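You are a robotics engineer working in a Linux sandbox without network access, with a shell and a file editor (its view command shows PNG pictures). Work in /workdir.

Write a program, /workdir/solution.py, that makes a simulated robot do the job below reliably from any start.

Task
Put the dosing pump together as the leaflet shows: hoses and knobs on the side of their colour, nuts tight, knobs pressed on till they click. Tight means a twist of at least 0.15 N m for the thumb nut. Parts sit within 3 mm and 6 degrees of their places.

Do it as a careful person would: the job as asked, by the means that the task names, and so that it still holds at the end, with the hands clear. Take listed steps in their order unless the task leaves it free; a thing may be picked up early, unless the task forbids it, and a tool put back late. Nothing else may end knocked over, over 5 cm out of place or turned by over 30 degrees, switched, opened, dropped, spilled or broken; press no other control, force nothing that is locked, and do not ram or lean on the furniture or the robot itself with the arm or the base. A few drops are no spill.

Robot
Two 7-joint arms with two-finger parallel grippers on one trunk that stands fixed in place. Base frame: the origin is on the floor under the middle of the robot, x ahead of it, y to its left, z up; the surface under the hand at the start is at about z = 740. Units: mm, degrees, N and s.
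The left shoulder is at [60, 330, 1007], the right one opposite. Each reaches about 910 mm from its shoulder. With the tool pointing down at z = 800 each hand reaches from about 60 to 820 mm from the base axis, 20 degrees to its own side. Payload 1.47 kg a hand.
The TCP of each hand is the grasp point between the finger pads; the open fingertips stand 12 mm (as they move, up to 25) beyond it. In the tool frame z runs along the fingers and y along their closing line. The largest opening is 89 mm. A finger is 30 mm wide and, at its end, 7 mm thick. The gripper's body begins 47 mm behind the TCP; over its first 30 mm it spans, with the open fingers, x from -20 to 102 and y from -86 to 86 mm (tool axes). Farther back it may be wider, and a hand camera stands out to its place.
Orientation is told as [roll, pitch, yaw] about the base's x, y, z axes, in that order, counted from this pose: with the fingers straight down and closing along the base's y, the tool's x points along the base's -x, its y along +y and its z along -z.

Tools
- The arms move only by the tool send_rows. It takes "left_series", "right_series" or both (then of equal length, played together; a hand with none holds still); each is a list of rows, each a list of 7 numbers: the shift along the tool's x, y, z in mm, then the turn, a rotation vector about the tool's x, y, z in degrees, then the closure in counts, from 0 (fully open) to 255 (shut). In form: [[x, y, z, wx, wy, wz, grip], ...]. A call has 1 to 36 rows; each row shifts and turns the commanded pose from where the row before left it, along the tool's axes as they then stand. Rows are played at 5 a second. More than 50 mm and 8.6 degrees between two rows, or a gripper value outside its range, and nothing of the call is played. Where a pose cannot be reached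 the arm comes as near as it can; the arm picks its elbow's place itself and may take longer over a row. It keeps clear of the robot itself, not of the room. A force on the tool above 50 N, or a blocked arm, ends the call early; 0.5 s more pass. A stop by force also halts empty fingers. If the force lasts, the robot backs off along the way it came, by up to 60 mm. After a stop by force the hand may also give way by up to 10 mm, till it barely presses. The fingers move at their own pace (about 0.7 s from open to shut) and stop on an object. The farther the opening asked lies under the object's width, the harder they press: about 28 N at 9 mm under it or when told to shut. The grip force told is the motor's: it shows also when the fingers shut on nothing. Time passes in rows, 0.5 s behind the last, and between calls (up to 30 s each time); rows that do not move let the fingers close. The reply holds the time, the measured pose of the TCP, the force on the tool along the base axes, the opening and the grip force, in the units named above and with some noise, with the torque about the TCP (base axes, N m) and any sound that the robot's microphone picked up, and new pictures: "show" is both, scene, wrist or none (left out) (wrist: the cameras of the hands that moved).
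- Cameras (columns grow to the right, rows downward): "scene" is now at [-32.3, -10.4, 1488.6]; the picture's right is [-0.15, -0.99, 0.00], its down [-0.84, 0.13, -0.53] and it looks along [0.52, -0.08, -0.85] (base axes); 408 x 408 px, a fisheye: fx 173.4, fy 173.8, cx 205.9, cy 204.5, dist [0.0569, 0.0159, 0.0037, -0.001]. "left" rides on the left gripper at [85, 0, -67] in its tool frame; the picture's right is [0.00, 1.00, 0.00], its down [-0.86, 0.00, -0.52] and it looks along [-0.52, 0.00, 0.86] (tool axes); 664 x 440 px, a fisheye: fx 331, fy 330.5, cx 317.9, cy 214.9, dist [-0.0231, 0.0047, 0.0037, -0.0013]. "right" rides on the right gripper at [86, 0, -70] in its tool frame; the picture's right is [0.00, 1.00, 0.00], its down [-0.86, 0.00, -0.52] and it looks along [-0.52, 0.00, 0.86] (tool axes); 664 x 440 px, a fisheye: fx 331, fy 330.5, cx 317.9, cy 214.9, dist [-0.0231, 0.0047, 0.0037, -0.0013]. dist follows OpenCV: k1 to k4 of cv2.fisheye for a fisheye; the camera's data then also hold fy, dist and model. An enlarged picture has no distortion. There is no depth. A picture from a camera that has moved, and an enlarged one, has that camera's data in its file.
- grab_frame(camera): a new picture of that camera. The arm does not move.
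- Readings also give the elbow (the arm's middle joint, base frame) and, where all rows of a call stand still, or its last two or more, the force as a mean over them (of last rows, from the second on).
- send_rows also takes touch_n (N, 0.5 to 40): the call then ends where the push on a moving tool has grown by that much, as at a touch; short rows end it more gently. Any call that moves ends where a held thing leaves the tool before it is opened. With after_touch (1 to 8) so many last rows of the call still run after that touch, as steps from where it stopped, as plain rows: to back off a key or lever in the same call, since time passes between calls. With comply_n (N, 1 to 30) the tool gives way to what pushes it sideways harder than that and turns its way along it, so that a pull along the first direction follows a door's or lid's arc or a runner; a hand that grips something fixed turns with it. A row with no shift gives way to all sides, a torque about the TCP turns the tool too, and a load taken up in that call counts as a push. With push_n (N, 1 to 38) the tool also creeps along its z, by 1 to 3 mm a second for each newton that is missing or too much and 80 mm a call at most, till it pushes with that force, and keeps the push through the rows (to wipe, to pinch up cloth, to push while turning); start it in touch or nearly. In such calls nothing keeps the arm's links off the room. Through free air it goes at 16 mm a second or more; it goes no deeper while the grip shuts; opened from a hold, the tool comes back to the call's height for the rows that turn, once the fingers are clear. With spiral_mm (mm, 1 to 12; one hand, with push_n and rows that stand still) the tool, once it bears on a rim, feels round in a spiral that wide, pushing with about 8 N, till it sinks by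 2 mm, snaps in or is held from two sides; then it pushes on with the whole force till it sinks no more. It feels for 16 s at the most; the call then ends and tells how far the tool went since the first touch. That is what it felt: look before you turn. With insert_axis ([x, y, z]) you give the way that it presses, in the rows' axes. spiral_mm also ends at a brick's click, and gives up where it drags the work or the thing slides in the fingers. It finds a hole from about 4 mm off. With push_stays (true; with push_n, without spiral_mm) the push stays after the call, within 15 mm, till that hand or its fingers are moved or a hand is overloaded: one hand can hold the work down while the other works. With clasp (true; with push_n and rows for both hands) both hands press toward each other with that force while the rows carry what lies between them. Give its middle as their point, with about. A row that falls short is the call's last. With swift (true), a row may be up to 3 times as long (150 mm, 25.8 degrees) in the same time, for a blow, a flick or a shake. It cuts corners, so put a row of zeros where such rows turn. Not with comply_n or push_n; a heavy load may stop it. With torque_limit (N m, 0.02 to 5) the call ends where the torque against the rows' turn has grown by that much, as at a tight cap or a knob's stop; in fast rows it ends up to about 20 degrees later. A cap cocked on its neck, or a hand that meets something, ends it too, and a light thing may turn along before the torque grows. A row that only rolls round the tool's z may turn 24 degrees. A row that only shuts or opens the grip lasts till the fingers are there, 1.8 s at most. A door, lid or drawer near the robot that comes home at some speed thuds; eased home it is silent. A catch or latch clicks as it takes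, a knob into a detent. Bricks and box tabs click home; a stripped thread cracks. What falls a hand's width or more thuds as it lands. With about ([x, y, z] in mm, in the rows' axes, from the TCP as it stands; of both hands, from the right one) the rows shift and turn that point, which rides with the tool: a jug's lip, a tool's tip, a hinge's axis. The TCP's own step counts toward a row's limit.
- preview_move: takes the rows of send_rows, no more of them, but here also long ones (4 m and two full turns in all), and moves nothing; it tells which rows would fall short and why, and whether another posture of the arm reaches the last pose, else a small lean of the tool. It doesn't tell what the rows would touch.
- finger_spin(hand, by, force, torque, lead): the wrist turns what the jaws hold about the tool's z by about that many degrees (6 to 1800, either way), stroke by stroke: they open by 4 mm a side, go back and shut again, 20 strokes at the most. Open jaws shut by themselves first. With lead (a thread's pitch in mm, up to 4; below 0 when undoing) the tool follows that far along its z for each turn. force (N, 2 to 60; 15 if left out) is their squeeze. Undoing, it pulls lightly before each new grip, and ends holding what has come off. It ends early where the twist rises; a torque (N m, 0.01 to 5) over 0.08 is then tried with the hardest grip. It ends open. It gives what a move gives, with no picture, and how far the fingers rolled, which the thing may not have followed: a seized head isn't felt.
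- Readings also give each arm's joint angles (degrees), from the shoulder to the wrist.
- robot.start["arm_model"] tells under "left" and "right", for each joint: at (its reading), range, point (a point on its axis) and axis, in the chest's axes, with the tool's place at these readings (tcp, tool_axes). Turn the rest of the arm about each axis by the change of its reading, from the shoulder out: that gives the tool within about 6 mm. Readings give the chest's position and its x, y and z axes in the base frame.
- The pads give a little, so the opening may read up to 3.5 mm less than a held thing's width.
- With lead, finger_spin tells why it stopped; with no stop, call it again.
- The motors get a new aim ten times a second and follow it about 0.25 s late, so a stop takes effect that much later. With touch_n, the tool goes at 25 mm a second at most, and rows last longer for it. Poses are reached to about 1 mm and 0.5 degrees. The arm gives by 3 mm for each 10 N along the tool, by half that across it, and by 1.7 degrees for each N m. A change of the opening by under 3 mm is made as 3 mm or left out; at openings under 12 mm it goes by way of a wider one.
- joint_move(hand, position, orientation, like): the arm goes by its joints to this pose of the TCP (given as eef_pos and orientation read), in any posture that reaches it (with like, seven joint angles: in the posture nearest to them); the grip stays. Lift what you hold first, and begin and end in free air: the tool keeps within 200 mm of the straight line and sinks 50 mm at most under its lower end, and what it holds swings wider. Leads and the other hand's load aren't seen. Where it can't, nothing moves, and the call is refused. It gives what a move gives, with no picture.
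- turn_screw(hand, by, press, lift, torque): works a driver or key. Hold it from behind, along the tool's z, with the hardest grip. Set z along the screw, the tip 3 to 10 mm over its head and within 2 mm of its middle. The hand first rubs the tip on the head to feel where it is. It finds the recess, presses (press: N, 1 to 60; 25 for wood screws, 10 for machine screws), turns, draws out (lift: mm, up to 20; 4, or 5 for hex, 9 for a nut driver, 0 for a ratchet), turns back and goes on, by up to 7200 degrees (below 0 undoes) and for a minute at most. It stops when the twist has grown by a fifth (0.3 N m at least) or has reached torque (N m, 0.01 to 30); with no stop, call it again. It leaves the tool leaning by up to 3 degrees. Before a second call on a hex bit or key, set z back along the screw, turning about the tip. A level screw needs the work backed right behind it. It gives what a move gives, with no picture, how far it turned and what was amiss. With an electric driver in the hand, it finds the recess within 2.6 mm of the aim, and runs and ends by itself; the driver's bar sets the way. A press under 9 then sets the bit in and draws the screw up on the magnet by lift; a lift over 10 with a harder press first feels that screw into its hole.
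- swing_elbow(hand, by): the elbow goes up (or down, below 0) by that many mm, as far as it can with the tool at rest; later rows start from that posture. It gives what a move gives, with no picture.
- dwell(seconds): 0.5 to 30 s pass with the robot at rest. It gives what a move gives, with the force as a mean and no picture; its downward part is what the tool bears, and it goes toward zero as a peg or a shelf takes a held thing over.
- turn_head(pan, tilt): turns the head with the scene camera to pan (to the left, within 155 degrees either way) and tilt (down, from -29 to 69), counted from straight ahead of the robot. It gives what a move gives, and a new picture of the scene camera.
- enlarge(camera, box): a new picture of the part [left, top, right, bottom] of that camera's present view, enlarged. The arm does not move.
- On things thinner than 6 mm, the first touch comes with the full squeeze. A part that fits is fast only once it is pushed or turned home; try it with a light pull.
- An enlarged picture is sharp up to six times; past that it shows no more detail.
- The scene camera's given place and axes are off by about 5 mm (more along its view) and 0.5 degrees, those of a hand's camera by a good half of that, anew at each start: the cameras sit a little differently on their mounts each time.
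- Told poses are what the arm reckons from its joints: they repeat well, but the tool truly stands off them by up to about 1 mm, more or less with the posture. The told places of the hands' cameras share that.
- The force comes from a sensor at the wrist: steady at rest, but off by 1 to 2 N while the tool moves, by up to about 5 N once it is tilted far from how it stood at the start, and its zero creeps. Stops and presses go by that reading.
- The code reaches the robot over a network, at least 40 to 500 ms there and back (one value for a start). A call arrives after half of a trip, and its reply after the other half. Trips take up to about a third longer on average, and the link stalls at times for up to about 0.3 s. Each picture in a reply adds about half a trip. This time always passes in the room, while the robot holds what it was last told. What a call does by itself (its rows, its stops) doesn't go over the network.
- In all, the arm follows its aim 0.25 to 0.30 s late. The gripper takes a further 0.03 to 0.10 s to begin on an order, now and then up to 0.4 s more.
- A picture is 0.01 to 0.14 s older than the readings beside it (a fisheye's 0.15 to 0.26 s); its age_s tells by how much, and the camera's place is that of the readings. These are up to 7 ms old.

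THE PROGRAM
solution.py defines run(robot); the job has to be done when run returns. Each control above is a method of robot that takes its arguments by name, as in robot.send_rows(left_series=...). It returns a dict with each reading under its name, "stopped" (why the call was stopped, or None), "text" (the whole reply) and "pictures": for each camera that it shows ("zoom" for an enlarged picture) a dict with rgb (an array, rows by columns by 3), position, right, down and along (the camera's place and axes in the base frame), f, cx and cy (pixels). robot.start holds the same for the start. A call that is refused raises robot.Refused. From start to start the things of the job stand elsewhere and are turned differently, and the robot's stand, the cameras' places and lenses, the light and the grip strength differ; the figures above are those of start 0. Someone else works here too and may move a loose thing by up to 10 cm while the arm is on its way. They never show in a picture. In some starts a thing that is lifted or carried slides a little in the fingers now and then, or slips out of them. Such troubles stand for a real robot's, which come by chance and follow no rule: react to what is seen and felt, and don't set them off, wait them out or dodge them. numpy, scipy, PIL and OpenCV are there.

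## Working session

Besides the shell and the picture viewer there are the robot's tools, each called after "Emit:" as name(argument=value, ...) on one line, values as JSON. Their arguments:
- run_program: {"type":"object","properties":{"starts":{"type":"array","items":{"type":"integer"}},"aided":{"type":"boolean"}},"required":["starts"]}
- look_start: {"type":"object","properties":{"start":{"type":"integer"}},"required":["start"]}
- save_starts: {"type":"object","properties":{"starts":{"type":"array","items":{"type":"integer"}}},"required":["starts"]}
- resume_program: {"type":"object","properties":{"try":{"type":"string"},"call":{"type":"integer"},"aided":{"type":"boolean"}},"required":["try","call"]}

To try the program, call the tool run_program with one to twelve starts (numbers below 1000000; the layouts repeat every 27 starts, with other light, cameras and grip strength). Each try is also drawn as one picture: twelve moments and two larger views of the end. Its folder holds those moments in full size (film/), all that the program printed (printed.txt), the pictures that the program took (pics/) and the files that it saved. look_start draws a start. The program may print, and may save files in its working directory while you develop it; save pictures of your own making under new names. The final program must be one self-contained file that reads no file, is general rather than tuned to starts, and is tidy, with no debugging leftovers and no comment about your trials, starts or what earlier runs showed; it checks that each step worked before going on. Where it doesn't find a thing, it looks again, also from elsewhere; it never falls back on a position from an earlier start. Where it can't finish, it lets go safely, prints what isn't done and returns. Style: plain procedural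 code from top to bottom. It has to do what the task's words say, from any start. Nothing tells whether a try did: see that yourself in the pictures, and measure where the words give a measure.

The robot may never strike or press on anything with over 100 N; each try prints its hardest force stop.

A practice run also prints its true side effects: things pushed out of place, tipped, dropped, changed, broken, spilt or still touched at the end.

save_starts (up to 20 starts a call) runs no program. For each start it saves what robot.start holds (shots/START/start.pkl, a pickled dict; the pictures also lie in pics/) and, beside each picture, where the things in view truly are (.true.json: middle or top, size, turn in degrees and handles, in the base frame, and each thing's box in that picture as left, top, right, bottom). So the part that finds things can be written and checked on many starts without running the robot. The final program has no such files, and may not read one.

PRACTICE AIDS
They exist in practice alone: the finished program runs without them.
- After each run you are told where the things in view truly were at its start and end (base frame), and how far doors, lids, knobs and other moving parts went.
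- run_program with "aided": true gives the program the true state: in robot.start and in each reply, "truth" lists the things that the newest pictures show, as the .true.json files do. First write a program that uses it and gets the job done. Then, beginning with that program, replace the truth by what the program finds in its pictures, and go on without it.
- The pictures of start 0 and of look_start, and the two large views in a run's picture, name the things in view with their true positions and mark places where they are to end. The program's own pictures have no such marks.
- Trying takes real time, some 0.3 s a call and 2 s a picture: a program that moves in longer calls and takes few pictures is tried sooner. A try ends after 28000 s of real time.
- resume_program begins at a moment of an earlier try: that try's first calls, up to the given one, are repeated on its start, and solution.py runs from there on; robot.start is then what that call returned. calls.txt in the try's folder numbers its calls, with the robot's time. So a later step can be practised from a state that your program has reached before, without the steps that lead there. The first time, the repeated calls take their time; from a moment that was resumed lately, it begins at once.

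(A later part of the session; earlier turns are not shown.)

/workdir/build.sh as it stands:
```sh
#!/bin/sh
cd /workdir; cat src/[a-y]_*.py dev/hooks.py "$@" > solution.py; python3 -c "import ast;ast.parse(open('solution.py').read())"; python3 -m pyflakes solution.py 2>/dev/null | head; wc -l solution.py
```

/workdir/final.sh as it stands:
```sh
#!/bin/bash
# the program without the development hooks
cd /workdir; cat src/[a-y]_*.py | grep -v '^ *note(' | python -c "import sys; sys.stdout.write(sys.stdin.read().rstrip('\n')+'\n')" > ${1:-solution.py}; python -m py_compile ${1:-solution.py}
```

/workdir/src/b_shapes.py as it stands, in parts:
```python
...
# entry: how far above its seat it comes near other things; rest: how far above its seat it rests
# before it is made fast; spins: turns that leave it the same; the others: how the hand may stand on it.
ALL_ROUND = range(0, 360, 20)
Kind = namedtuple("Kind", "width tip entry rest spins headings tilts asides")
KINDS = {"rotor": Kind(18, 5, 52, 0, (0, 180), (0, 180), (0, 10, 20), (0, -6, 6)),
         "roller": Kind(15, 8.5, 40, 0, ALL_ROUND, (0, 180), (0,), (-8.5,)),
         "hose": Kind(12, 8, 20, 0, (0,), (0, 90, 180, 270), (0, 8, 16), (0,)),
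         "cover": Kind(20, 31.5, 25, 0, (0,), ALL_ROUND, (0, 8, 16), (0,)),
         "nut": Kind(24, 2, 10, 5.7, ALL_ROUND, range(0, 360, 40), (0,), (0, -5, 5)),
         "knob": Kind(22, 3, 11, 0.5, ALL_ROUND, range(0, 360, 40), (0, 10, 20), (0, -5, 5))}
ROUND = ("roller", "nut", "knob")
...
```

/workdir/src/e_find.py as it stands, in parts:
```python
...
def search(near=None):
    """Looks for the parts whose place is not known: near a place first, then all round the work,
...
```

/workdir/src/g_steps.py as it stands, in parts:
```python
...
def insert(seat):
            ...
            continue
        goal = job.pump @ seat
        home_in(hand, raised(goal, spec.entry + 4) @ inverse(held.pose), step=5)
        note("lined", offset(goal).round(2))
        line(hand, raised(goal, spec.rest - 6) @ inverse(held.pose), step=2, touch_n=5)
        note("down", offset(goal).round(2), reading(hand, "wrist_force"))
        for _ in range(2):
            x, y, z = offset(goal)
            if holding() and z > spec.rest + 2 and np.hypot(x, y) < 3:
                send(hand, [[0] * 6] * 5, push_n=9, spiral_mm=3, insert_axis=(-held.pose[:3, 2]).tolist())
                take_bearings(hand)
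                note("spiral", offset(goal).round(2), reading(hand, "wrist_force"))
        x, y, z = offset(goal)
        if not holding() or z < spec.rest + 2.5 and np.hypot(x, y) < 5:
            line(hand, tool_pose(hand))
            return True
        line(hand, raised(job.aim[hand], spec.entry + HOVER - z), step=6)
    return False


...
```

Emit:
resume_program(try="033_start165", call=335, aided=true)

```text
start 165: the program ran to its end; ended at 579 s after 11 calls; force stops 0; side effects: pump nut1 is still touched; picture: runs/034_start165/film.png
truly, at the start (base frame, mm): dosing pump middle [596.0, -46.0, 792.0], turned 78.0 degrees; pump rotor middle [518.0, 173.0, 756.0], turned -88.0 degrees; pump roller middle [495.0, 237.0, 753.0], turned -88.0 degrees; pump roller middle [545.0, 239.0, 753.0], turned -88.0 degrees; yellow pump hose middle [635.0, 193.0, 755.0], turned -88.0 degrees; pump cover middle [633.0, 308.0, 765.0], turned -88.0 degrees; pump rotor middle [515.0, -250.0, 756.0], turned -90.0 degrees; pump roller middle [495.0, -315.0, 753.0], turned -90.0 degrees; pump roller middle [545.0, -315.0, 753.0], turned -90.0 degrees; blue pump hose middle [632.0, -265.0, 755.0], turned -90.0 degrees; pump cover middle [635.0, -380.0, 765.0], turned -90.0 degrees; thumb nut middle [498.0, 287.0, 750.0], turned -88.0 degrees; yellow speed knob middle [531.0, 339.0, 753.0], turned -88.0 degrees; thumb nut middle [500.0, -365.0, 750.0], turned -90.0 degrees; blue speed knob middle [535.0, -415.0, 753.0], turned -90.0 degrees; brown detergent tray middle [580.0, 251.0, 746.0], turned -88.0 degrees
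truly, at the end (base frame, mm): dosing pump middle [596.0, -46.0, 792.0], turned 78.0 degrees; pump rotor middle [554.0, -99.0, 804.0], turned -102.0 degrees; pump roller middle [577.0, 5.0, 804.0], turned -172.0 degrees; pump roller middle [551.0, -112.0, 804.0], turned -169.0 degrees; yellow pump hose middle [567.0, -102.0, 803.0], turned 78.0 degrees; pump cover middle [550.0, -97.0, 813.0], turned 79.0 degrees; pump rotor middle [579.0, 19.0, 804.0], turned -103.0 degrees; pump roller middle [583.0, 32.0, 804.0], turned -12.0 degrees; pump roller middle [557.0, -86.0, 804.0], turned -12.0 degrees; blue pump hose middle [592.0, 16.0, 803.0], turned 78.0 degrees; pump cover middle [575.0, 20.0, 813.0], turned 78.0 degrees; thumb nut middle [498.0, 287.0, 750.0], turned -88.0 degrees; yellow speed knob middle [531.0, 339.0, 753.0], turned -88.0 degrees; thumb nut middle [170.0, -455.0, 749.0], turned -159.0 degrees; blue speed knob middle [535.0, -415.0, 753.0], turned -90.0 degrees; brown rinse aid tray middle [580.0, -325.0, 746.0], turned -90.0 degrees
start 569.4 [553.9, -98.2, 868.5] [0.2, -0.2, -162.0] 24.8 [-0.1, -0.3, 0.1] [0.0, -0.01, 0.02] [('over', [550.0, -97.0, 813.0], 0), (' nut', [498.0, 287.0, 750.0], 0), (' nut', [554.0, -98.0, 849.0], 0)] ["stopped in row 6 (right hand): the force on the tool changed by as much as was asked; the commanded pose now lies on the row's line, as far along as the tool got"]
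held None None None None None None [('over', [550.0, -97.0, 813.0], 0), (' nut', [498.0, 287.0, 750.0], 0), (' nut', [554.0, -98.0, 849.0], 0)] []
opened 571.6 [553.9, -98.1, 868.6] [0.2, -0.2, -162.0] 32.0 [0.0, 0.0, 0.0] [0.01, -0.01, 0.02] [('over', [550.0, -97.0, 813.0], 0), (' nut', [498.0, 287.0, 750.0], 0), (' nut', [514.0, -88.0, 833.0], 101)] []
open None None None None None None [('over', [550.0, -97.0, 813.0], 0), (' nut', [498.0, 287.0, 750.0], 0), (' nut', [298.0, -245.0, 753.0], 90)] []
up 574.1 [554.0, -98.3, 893.4] [0.1, -0.2, -162.0] 32.0 [-0.2, 0.1, -0.1] [-0.01, -0.03, 0.01] [('over', [550.0, -97.0, 813.0], 0), (' nut', [498.0, 287.0, 750.0], 0), (' nut', [170.0, -455.0, 749.0], 86)] []
up None None None None None None [('over', [550.0, -97.0, 813.0], 0), (' nut', [498.0, 287.0, 750.0], 0), (' nut', [170.0, -455.0, 749.0], 86)] []
dwell 577.8 [554.1, -98.4, 893.4] [0.2, -0.2, -162.0] 32.0 [-0.3, 0.1, -0.2] [-0.01, -0.05, 0.02] [('over', [550.0, -97.0, 813.0], 0), (' nut', [498.0, 287.0, 750.0], 0), (' nut', [170.0, -455.0, 749.0], 86)] []
later None None None None None None [('over', [550.0, -97.0, 813.0], 0), (' nut', [498.0, 287.0, 750.0], 0), (' nut', [170.0, -455.0, 749.0], 86)] []
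```

```bash
cd /workdir; cat runs/034_start165/probe.png > v.png; python - <<'EOF'
import glob,re
import numpy as np
rows=[]
for run in sorted(glob.glob('/workdir/runs/0*')):
    if not glob.glob(run+'/log.txt') or int(run.split('/')[-1][:3])<16: continue
    L=open(run+'/log.txt').read().split('\n'); kind=None; cur=None
    for l in L:
        if '== ' in l: kind=l.split()[3] if 'install' in l else None; cur={'run':run[14:]}
        if kind!='nut': continue
        m=re.search(r'\] (down|spiral|lined) \[(.*?)\](?: \[(.*?)\])?',l)
        if m: cur[m[1]]=np.array(m[2].split(),float); cur[m[1]+'F']=m[3]
        m=re.search(r'\] grip ([\d.]+)',l)
        if m: cur['grip']=float(m[1])
        m=re.search(r'seated nut 5.7 \[(.*?)\] \S+ ([\d.]+)',l)
        if m: cur['seat']=np.array(m[1].split(),float); cur['share']=m[2]; rows.append(cur)
rows=[r for r in rows if 'down' in r]
z=np.array([r['down'][2] for r in rows]); s=np.array([r['seat'][2] for r in rows]); g=np.array([r['grip'] for r in rows])
print(len(rows),'down z pct',np.percentile(z,[0,5,25,50,75,90,95,100]).round(2),'seat z',np.percentile(s,[0,5,25,50,75,95,100]).round(1),'grip',np.percentile(g,[0,25,50,75,100]))
for r in sorted(rows,key=lambda r:-r['down'][2])[:12]: print(r['run'],r['grip'],'down',r['down'],r['downF'],'spiral',r.get('spiral'),'seat',r['seat'],r['share'])
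EOF
```

```text
59 down z pct [5.12 5.46 6.02 6.18 7.84 8.27 8.33 8.81] seat z [5.5 5.6 5.8 5.9 6.1 6.3 6.3] grip [24.3 24.5 24.8 24.9 25. ]
018_start115 24.8 down [-0.7   0.04  8.81] 0.3 0.1 0.2 spiral [-0.04  0.25  6.21] seat [-0.1  0.3  5.9] 0.7
018_start129 24.8 down [0.07 0.32 8.65]  0.4 -0.1 -0.2 spiral [ 0.84 -0.71  5.87] seat [-0.1 -0.3  6.3] 0.73
025_start71 25.0 down [0.67 0.4  8.46] -0.6 -0.2  0.2 spiral [-0.36  0.07  5.86] seat [-0.  -0.1  5.8] 0.78
017_start92 25.0 down [-0.93 -0.13  8.32] -0.1  0.   0.5 spiral [-0.61  0.01  5.62] seat [ 0.  -0.   5.8] 0.82
018_start128 24.4 down [0.7  0.12 8.29] -0.4  1.1  0.3 spiral [-0.06 -0.55  5.91] seat [ 0.2 -0.2  6. ] 0.68
017_start91 24.4 down [ 0.17 -0.13  8.28] 0.7 0.2 0.4 spiral [ 0.44 -0.64  5.67] seat [-0.1 -0.2  5.9] 0.62
025_start56 24.9 down [0.31 0.28 8.27] -0.1 -0.2  0.2 spiral [-0.6  -0.22  5.76] seat [-0.1 -0.2  5.7] 0.81
018_start130 24.8 down [-0.06 -0.74  8.16]  0.7 -0.3  0.  spiral [0.03 0.11 5.57] seat [-0.1  0.1  5.8] 0.71
025_start70 24.8 down [-0.12  0.12  8.16] -0.7  0.3  0.8 spiral [-0.24 -0.01  5.57] seat [ 0.1 -0.1  6.2] 0.78
025_start67 25.0 down [-0.08 -0.17  8.12] -0.1 -0.1  0.  spiral [0.33 0.53 5.92] seat [-0.1  0.2  6.1] 0.76
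025_start58 24.7 down [ 0.64 -0.12  8.03] -0.9 -0.2  0.  spiral [-0.1   0.52  5.43] seat [-0.2  0.   6. ] 0.8
025_start64 24.3 down [ 0.1  -0.54  7.99] -0.4  0.3  0.2 spiral [ 0.75 -0.61  5.59] seat [ 0.1 -0.1  6.1] 0.68
```

View /workdir/v.png

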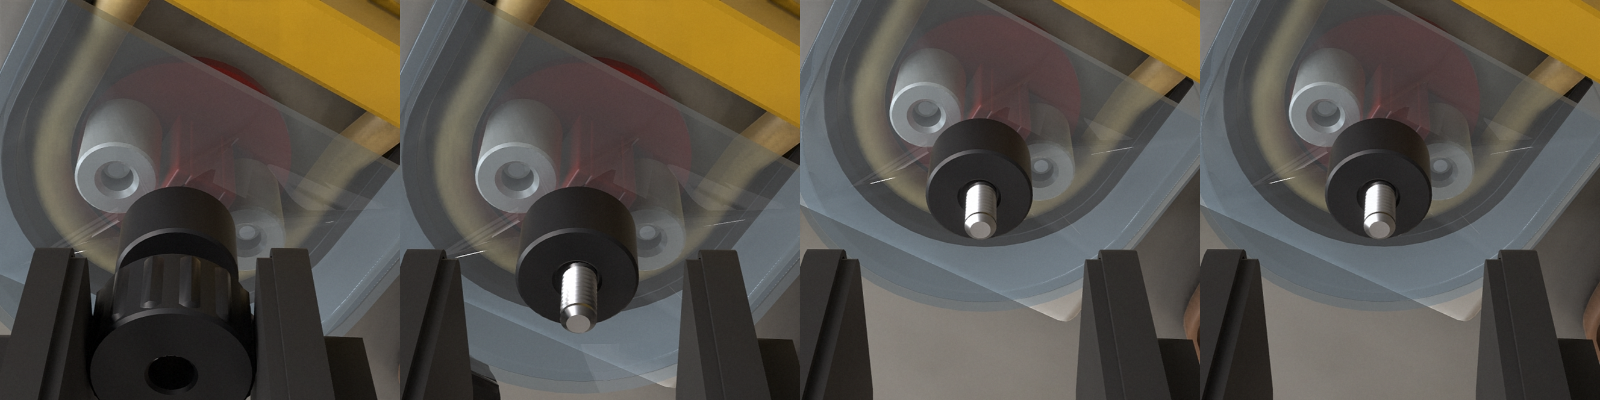

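```bash
cd /workdir; cat > dev/dz.py <<'EOF'
import glob,re,collections,sys
import numpy as np
D=collections.defaultdict(list); S=collections.defaultdict(list); T=collections.defaultdict(list)
rest={'nut':5.7,'knob':0.5}
for run in sorted(glob.glob('/workdir/runs/0*')):
    if not glob.glob(run+'/log.txt') or int(run.split('/')[-1][:3])<int(sys.argv[1]): continue
    kind=None
    for l in open(run+'/log.txt'):
        if '== ' in l: kind=l.split()[3] if 'install' in l else None
        m=re.search(r'\] (down|spiral) \[(.*?)\]',l)
        if m and kind: (D if m[1]=='down' else S)[kind].append(float(m[2].split()[2])-rest.get(kind,0))
        m=re.search(r'seated (\w+) ([\d.]+) \[(.*?)\] \S+ ([\d.]+)',l)
        if m and float(m[4])>0.46 and float(m[2])==rest.get(m[1],0): T[m[1]].append(float(m[3].split()[2])-float(m[2]))
def h(v):
    c=collections.Counter(float(np.floor(x*2.5)/2.5) if abs(x)<4 else float(np.floor(x)) for x in v); return ' '.join(f'{k:.1f}:{c[k]}' for k in sorted(c))
for k in D: print(k,'\n  down  ',h(D[k]),'\n  spiral',h(S[k]),'\n  seen  ',h(T[k]))
EOF
python dev/dz.py 16
```

```text
rotor 
  down   -0.4:26 0.0:25 0.4:14 0.8:1 4.0:1 18.0:4 19.0:1 21.0:1 50.0:1 
  spiral -0.4:4 0.0:2 2.0:1 3.2:1 4.0:1 
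  seen   -1.2:1 -0.8:30 -0.4:30 0.0:13
roller 
  down   -1.6:1 -1.2:3 -0.8:33 -0.4:46 0.0:32 0.4:5 12.0:4 13.0:1 20.0:1 
  spiral -0.8:2 -0.4:1 0.0:1 0.4:1 14.0:1 
  seen   -1.6:1 -1.2:21 -0.8:27 -0.4:29 0.0:21 0.4:14 0.8:12
hose 
  down   -1.2:2 -0.8:6 -0.4:24 0.0:23 0.4:11 0.8:1 4.0:4 6.0:1 29.0:2 30.0:6 31.0:3 32.0:1 38.0:1 39.0:3 40.0:2 
  spiral -0.8:2 -0.4:1 0.0:2 29.0:3 30.0:4 31.0:2 
  seen   -0.8:2 -0.4:40 0.0:29 0.4:1 3.6:1
cover 
  down   -0.8:6 -0.4:15 0.0:28 0.4:14 0.8:3 1.2:2 8.0:1 9.0:4 10.0:2 15.0:3 16.0:3 17.0:1 20.0:2 24.0:2 26.0:4 27.0:2 28.0:6 29.0:3 30.0:1 
  spiral -1.2:1 -0.4:2 0.0:2 2.8:1 7.0:1 9.0:2 12.0:1 13.0:1 14.0:1 15.0:14 16.0:9 17.0:1 18.0:1 21.0:1 22.0:1 24.0:2 26.0:1 
  seen   -1.6:2 -1.2:12 -0.8:17 -0.4:22 0.0:17 0.4:4
nut 
  down   -0.8:2 -0.4:5 0.0:16 0.4:13 0.8:5 1.2:1 2.0:7 2.4:8 2.8:2 
  spiral -0.8:1 -0.4:9 0.0:6 0.4:1 
  seen   -0.4:4 0.0:43 0.4:13
knob 
  down   -0.8:1 -0.4:1 0.0:3 0.4:6 0.8:12 1.2:12 1.6:7 7.0:4 8.0:11 9.0:1 
  spiral 0.0:2 0.4:1 0.8:4 1.2:6 1.6:3 
  seen   -0.4:7 0.0:33 0.4:15 0.8:4
```

```bash
cd /workdir; python - <<'EOF'
def sub(path, old, new):
    s=open(path).read(); assert s.count(old)==1,(path,old,s.count(old)); open(path,'w').write(s.replace(old,new))
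sub('src/b_shapes.py','''# before it is made fast; spins: turns that leave it the same; the others: how the hand may stand on it.
''','''# before it is made fast; play: how much higher it may seem without being caught on a rim;
# spins: turns that leave it the same; the others: how the hand may stand on it.
''')
sub('src/b_shapes.py','"width tip entry rest spins','"width tip entry rest play spins')
sub('src/b_shapes.py','Kind(18, 5, 52, 0, ','Kind(18, 5, 52, 0, 2, ')
sub('src/b_shapes.py','Kind(15, 8.5, 40, 0, ','Kind(15, 8.5, 40, 0, 2, ')
sub('src/b_shapes.py','Kind(12, 8, 20, 0, ','Kind(12, 8, 20, 0, 2, ')
sub('src/b_shapes.py','Kind(20, 31.5, 25, 0, ','Kind(20, 31.5, 25, 0, 2, ')
sub('src/b_shapes.py','Kind(24, 2, 10, 5.7, ','Kind(24, 2, 10, 5.7, 0.9, ')
sub('src/b_shapes.py','Kind(22, 3, 11, 0.5, ','Kind(22, 3, 11, 0.5, 3.5, ')
sub('src/g_steps.py','z > spec.rest + 2 and','z > spec.rest + spec.play and')
sub('src/g_steps.py','z < spec.rest + 2.5 and','z < spec.rest + spec.play + 0.5 and')
EOF
cat > solution.py <<'EOF'
import numpy as np
def run(robot):
    def show(tag,r):
        tr=robot.grab_frame(camera='right').get('truth') or []
        print(tag,r.get('clock'),r.get('right_eef_pos'),r.get('right_opening'),r.get('right_wrist_force'),
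              [(t['name'][-4:],t['centre'],t.get('tilt')) for t in tr if 'nut' in t['name'] and t['centre'][1]<100 or 'dosing' in t['name']],[l[:200] for l in r['text'].split('\n') if not l.startswith(('clock','left','right','chest','head '))])
    for i in range(3):
        show('spiral',robot.send_rows(right_series=[[0,0,0,0,0,0,255]]*5,push_n=9,spiral_mm=3,insert_axis=[0,0,1]))
    show('opened',robot.send_rows(right_series=[[0,0,0,0,0,0,163]]))
    show('up',robot.send_rows(right_series=[[0,0,-8.3,0,0,0,163]]*3))
EOF
```

```text
(no output)
```

Emit:
resume_program(try="033_start165", call=335, aided=true)

```text
start 165: the program ran to its end; ended at 608 s after 10 calls; force stops 0; side effects: none; picture: runs/035_start165/film.png
truly, at the start (base frame, mm): dosing pump middle [596.0, -46.0, 792.0], turned 78.0 degrees; pump rotor middle [518.0, 173.0, 756.0], turned -88.0 degrees; pump roller middle [495.0, 237.0, 753.0], turned -88.0 degrees; pump roller middle [545.0, 239.0, 753.0], turned -88.0 degrees; yellow pump hose middle [635.0, 193.0, 755.0], turned -88.0 degrees; pump cover middle [633.0, 308.0, 765.0], turned -88.0 degrees; pump rotor middle [515.0, -250.0, 756.0], turned -90.0 degrees; pump roller middle [495.0, -315.0, 753.0], turned -90.0 degrees; pump roller middle [545.0, -315.0, 753.0], turned -90.0 degrees; blue pump hose middle [632.0, -265.0, 755.0], turned -90.0 degrees; pump cover middle [635.0, -380.0, 765.0], turned -90.0 degrees; thumb nut middle [498.0, 287.0, 750.0], turned -88.0 degrees; yellow speed knob middle [531.0, 339.0, 753.0], turned -88.0 degrees; thumb nut middle [500.0, -365.0, 750.0], turned -90.0 degrees; blue speed knob middle [535.0, -415.0, 753.0], turned -90.0 degrees; brown detergent tray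 middle [580.0, 251.0, 746.0], turned -88.0 degrees
truly, at the end (base frame, mm): dosing pump middle [593.0, -48.0, 792.0], turned 78.0 degrees; pump rotor middle [552.0, -100.0, 804.0], turned -102.0 degrees; pump roller middle [575.0, 4.0, 804.0], turned -172.0 degrees; pump roller middle [549.0, -114.0, 804.0], turned -170.0 degrees; yellow pump hose middle [564.0, -103.0, 803.0], turned 78.0 degrees; pump cover middle [547.0, -99.0, 813.0], turned 78.0 degrees; pump rotor middle [578.0, 17.0, 804.0], turned -103.0 degrees; pump roller middle [581.0, 30.0, 804.0], turned -12.0 degrees; pump roller middle [555.0, -87.0, 804.0], turned -12.0 degrees; blue pump hose middle [590.0, 14.0, 803.0], turned 78.0 degrees; pump cover middle [573.0, 18.0, 813.0], turned 77.0 degrees; thumb nut middle [498.0, 287.0, 750.0], turned -88.0 degrees; yellow speed knob middle [531.0, 339.0, 753.0], turned -88.0 degrees; thumb nut middle [551.0, -100.0, 846.0], turned -71.0 degrees; blue speed knob middle [535.0, -415.0, 753.0], turned -90.0 degrees; brown rinse aid tray middle [580.0, -325.0, 746.0], turned -90.0 degrees
spiral 577.5 [553.0, -99.1, 866.3] 24.8 [0.0, -0.2, 0.8] [('pump', [596.0, -46.0, 792.0], 0), (' nut', [554.0, -99.0, 846.0], 0)] ['the right tool went since the first touch: [-0.6, -1.0, -2.3]', 'stopped in row 5 (right hand): it sank and bears again, or is held from two sides; the commanded pose is now the measured one']
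spiral 595.5 [549.8, -100.7, 865.5] 24.8 [3.8, 2.2, 4.7] [('pump', [593.0, -48.0, 792.0], 0), (' nut', [551.0, -100.0, 846.0], 0)] ['the right tool went since the first touch: [-3.4, -1.6, -0.7]']
spiral 603.8 [550.3, -100.4, 865.2] 24.8 [-0.3, -0.8, 1.0] [('pump', [593.0, -48.0, 792.0], 0), (' nut', [551.0, -100.0, 846.0], 0)] ['the right tool went since the first touch: [0.5, 0.4, -0.2]', 'stopped in row 5 (right hand): it sank and bears again, or is held from two sides; the commanded pose is now the measured one']
opened 605.6 [550.3, -100.4, 865.2] 32.0 [0.0, 0.0, 0.0] [('pump', [593.0, -48.0, 792.0], 0), (' nut', [551.0, -100.0, 846.0], 0)] []
up 607.6 [549.8, -100.5, 889.8] 32.0 [-0.1, -0.2, -0.2] [('pump', [593.0, -48.0, 792.0], 0), (' nut', [551.0, -100.0, 846.0], 0)] []
```

```bash
cd /workdir; sed -i 's/Kind(24, 2, 10, 5.7, 0.9, /Kind(24, 2, 10, 5.7, 1.1, /' src/b_shapes.py; ./final.sh old5/final_036.py; awk 'length>120{print FILENAME": "FNR}' old5/final_036.py; sed -n 112,126p old5/final_036.py; ./build.sh; df -h /workdir | tail -1
```

```text
KNOB_SHAFT = {colour: shift(27 * side, -62, 0) for colour, side in SIDE.items()}

# The parts, in the leaflet's order. width: between the pads; tip: the fingertips' height on the part;
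# entry: how far above its seat it comes near other things; rest: how far above its seat it rests
# before it is made fast; play: how much higher it may seem without being caught on a rim;
# spins: turns that leave it the same; the others: how the hand may stand on it.
ALL_ROUND = range(0, 360, 20)
Kind = namedtuple("Kind", "width tip entry rest play spins headings tilts asides")
KINDS = {"rotor": Kind(18, 5, 52, 0, 2, (0, 180), (0, 180), (0, 10, 20), (0, -6, 6)),
         "roller": Kind(15, 8.5, 40, 0, 2, ALL_ROUND, (0, 180), (0,), (-8.5,)),
         "hose": Kind(12, 8, 20, 0, 2, (0,), (0, 90, 180, 270), (0, 8, 16), (0,)),
         "cover": Kind(20, 31.5, 25, 0, 2, (0,), ALL_ROUND, (0, 8, 16), (0,)),
         "nut": Kind(24, 2, 10, 5.7, 1.1, ALL_ROUND, range(0, 360, 40), (0,), (0, -5, 5)),
         "knob": Kind(22, 3, 11, 0.5, 3.5, ALL_ROUND, range(0, 360, 40), (0, 10, 20), (0, -5, 5))}
ROUND = ("roller", "nut", "knob")
1379 solution.py
/dev/vda        252G  9.7G   72G  12% /
```

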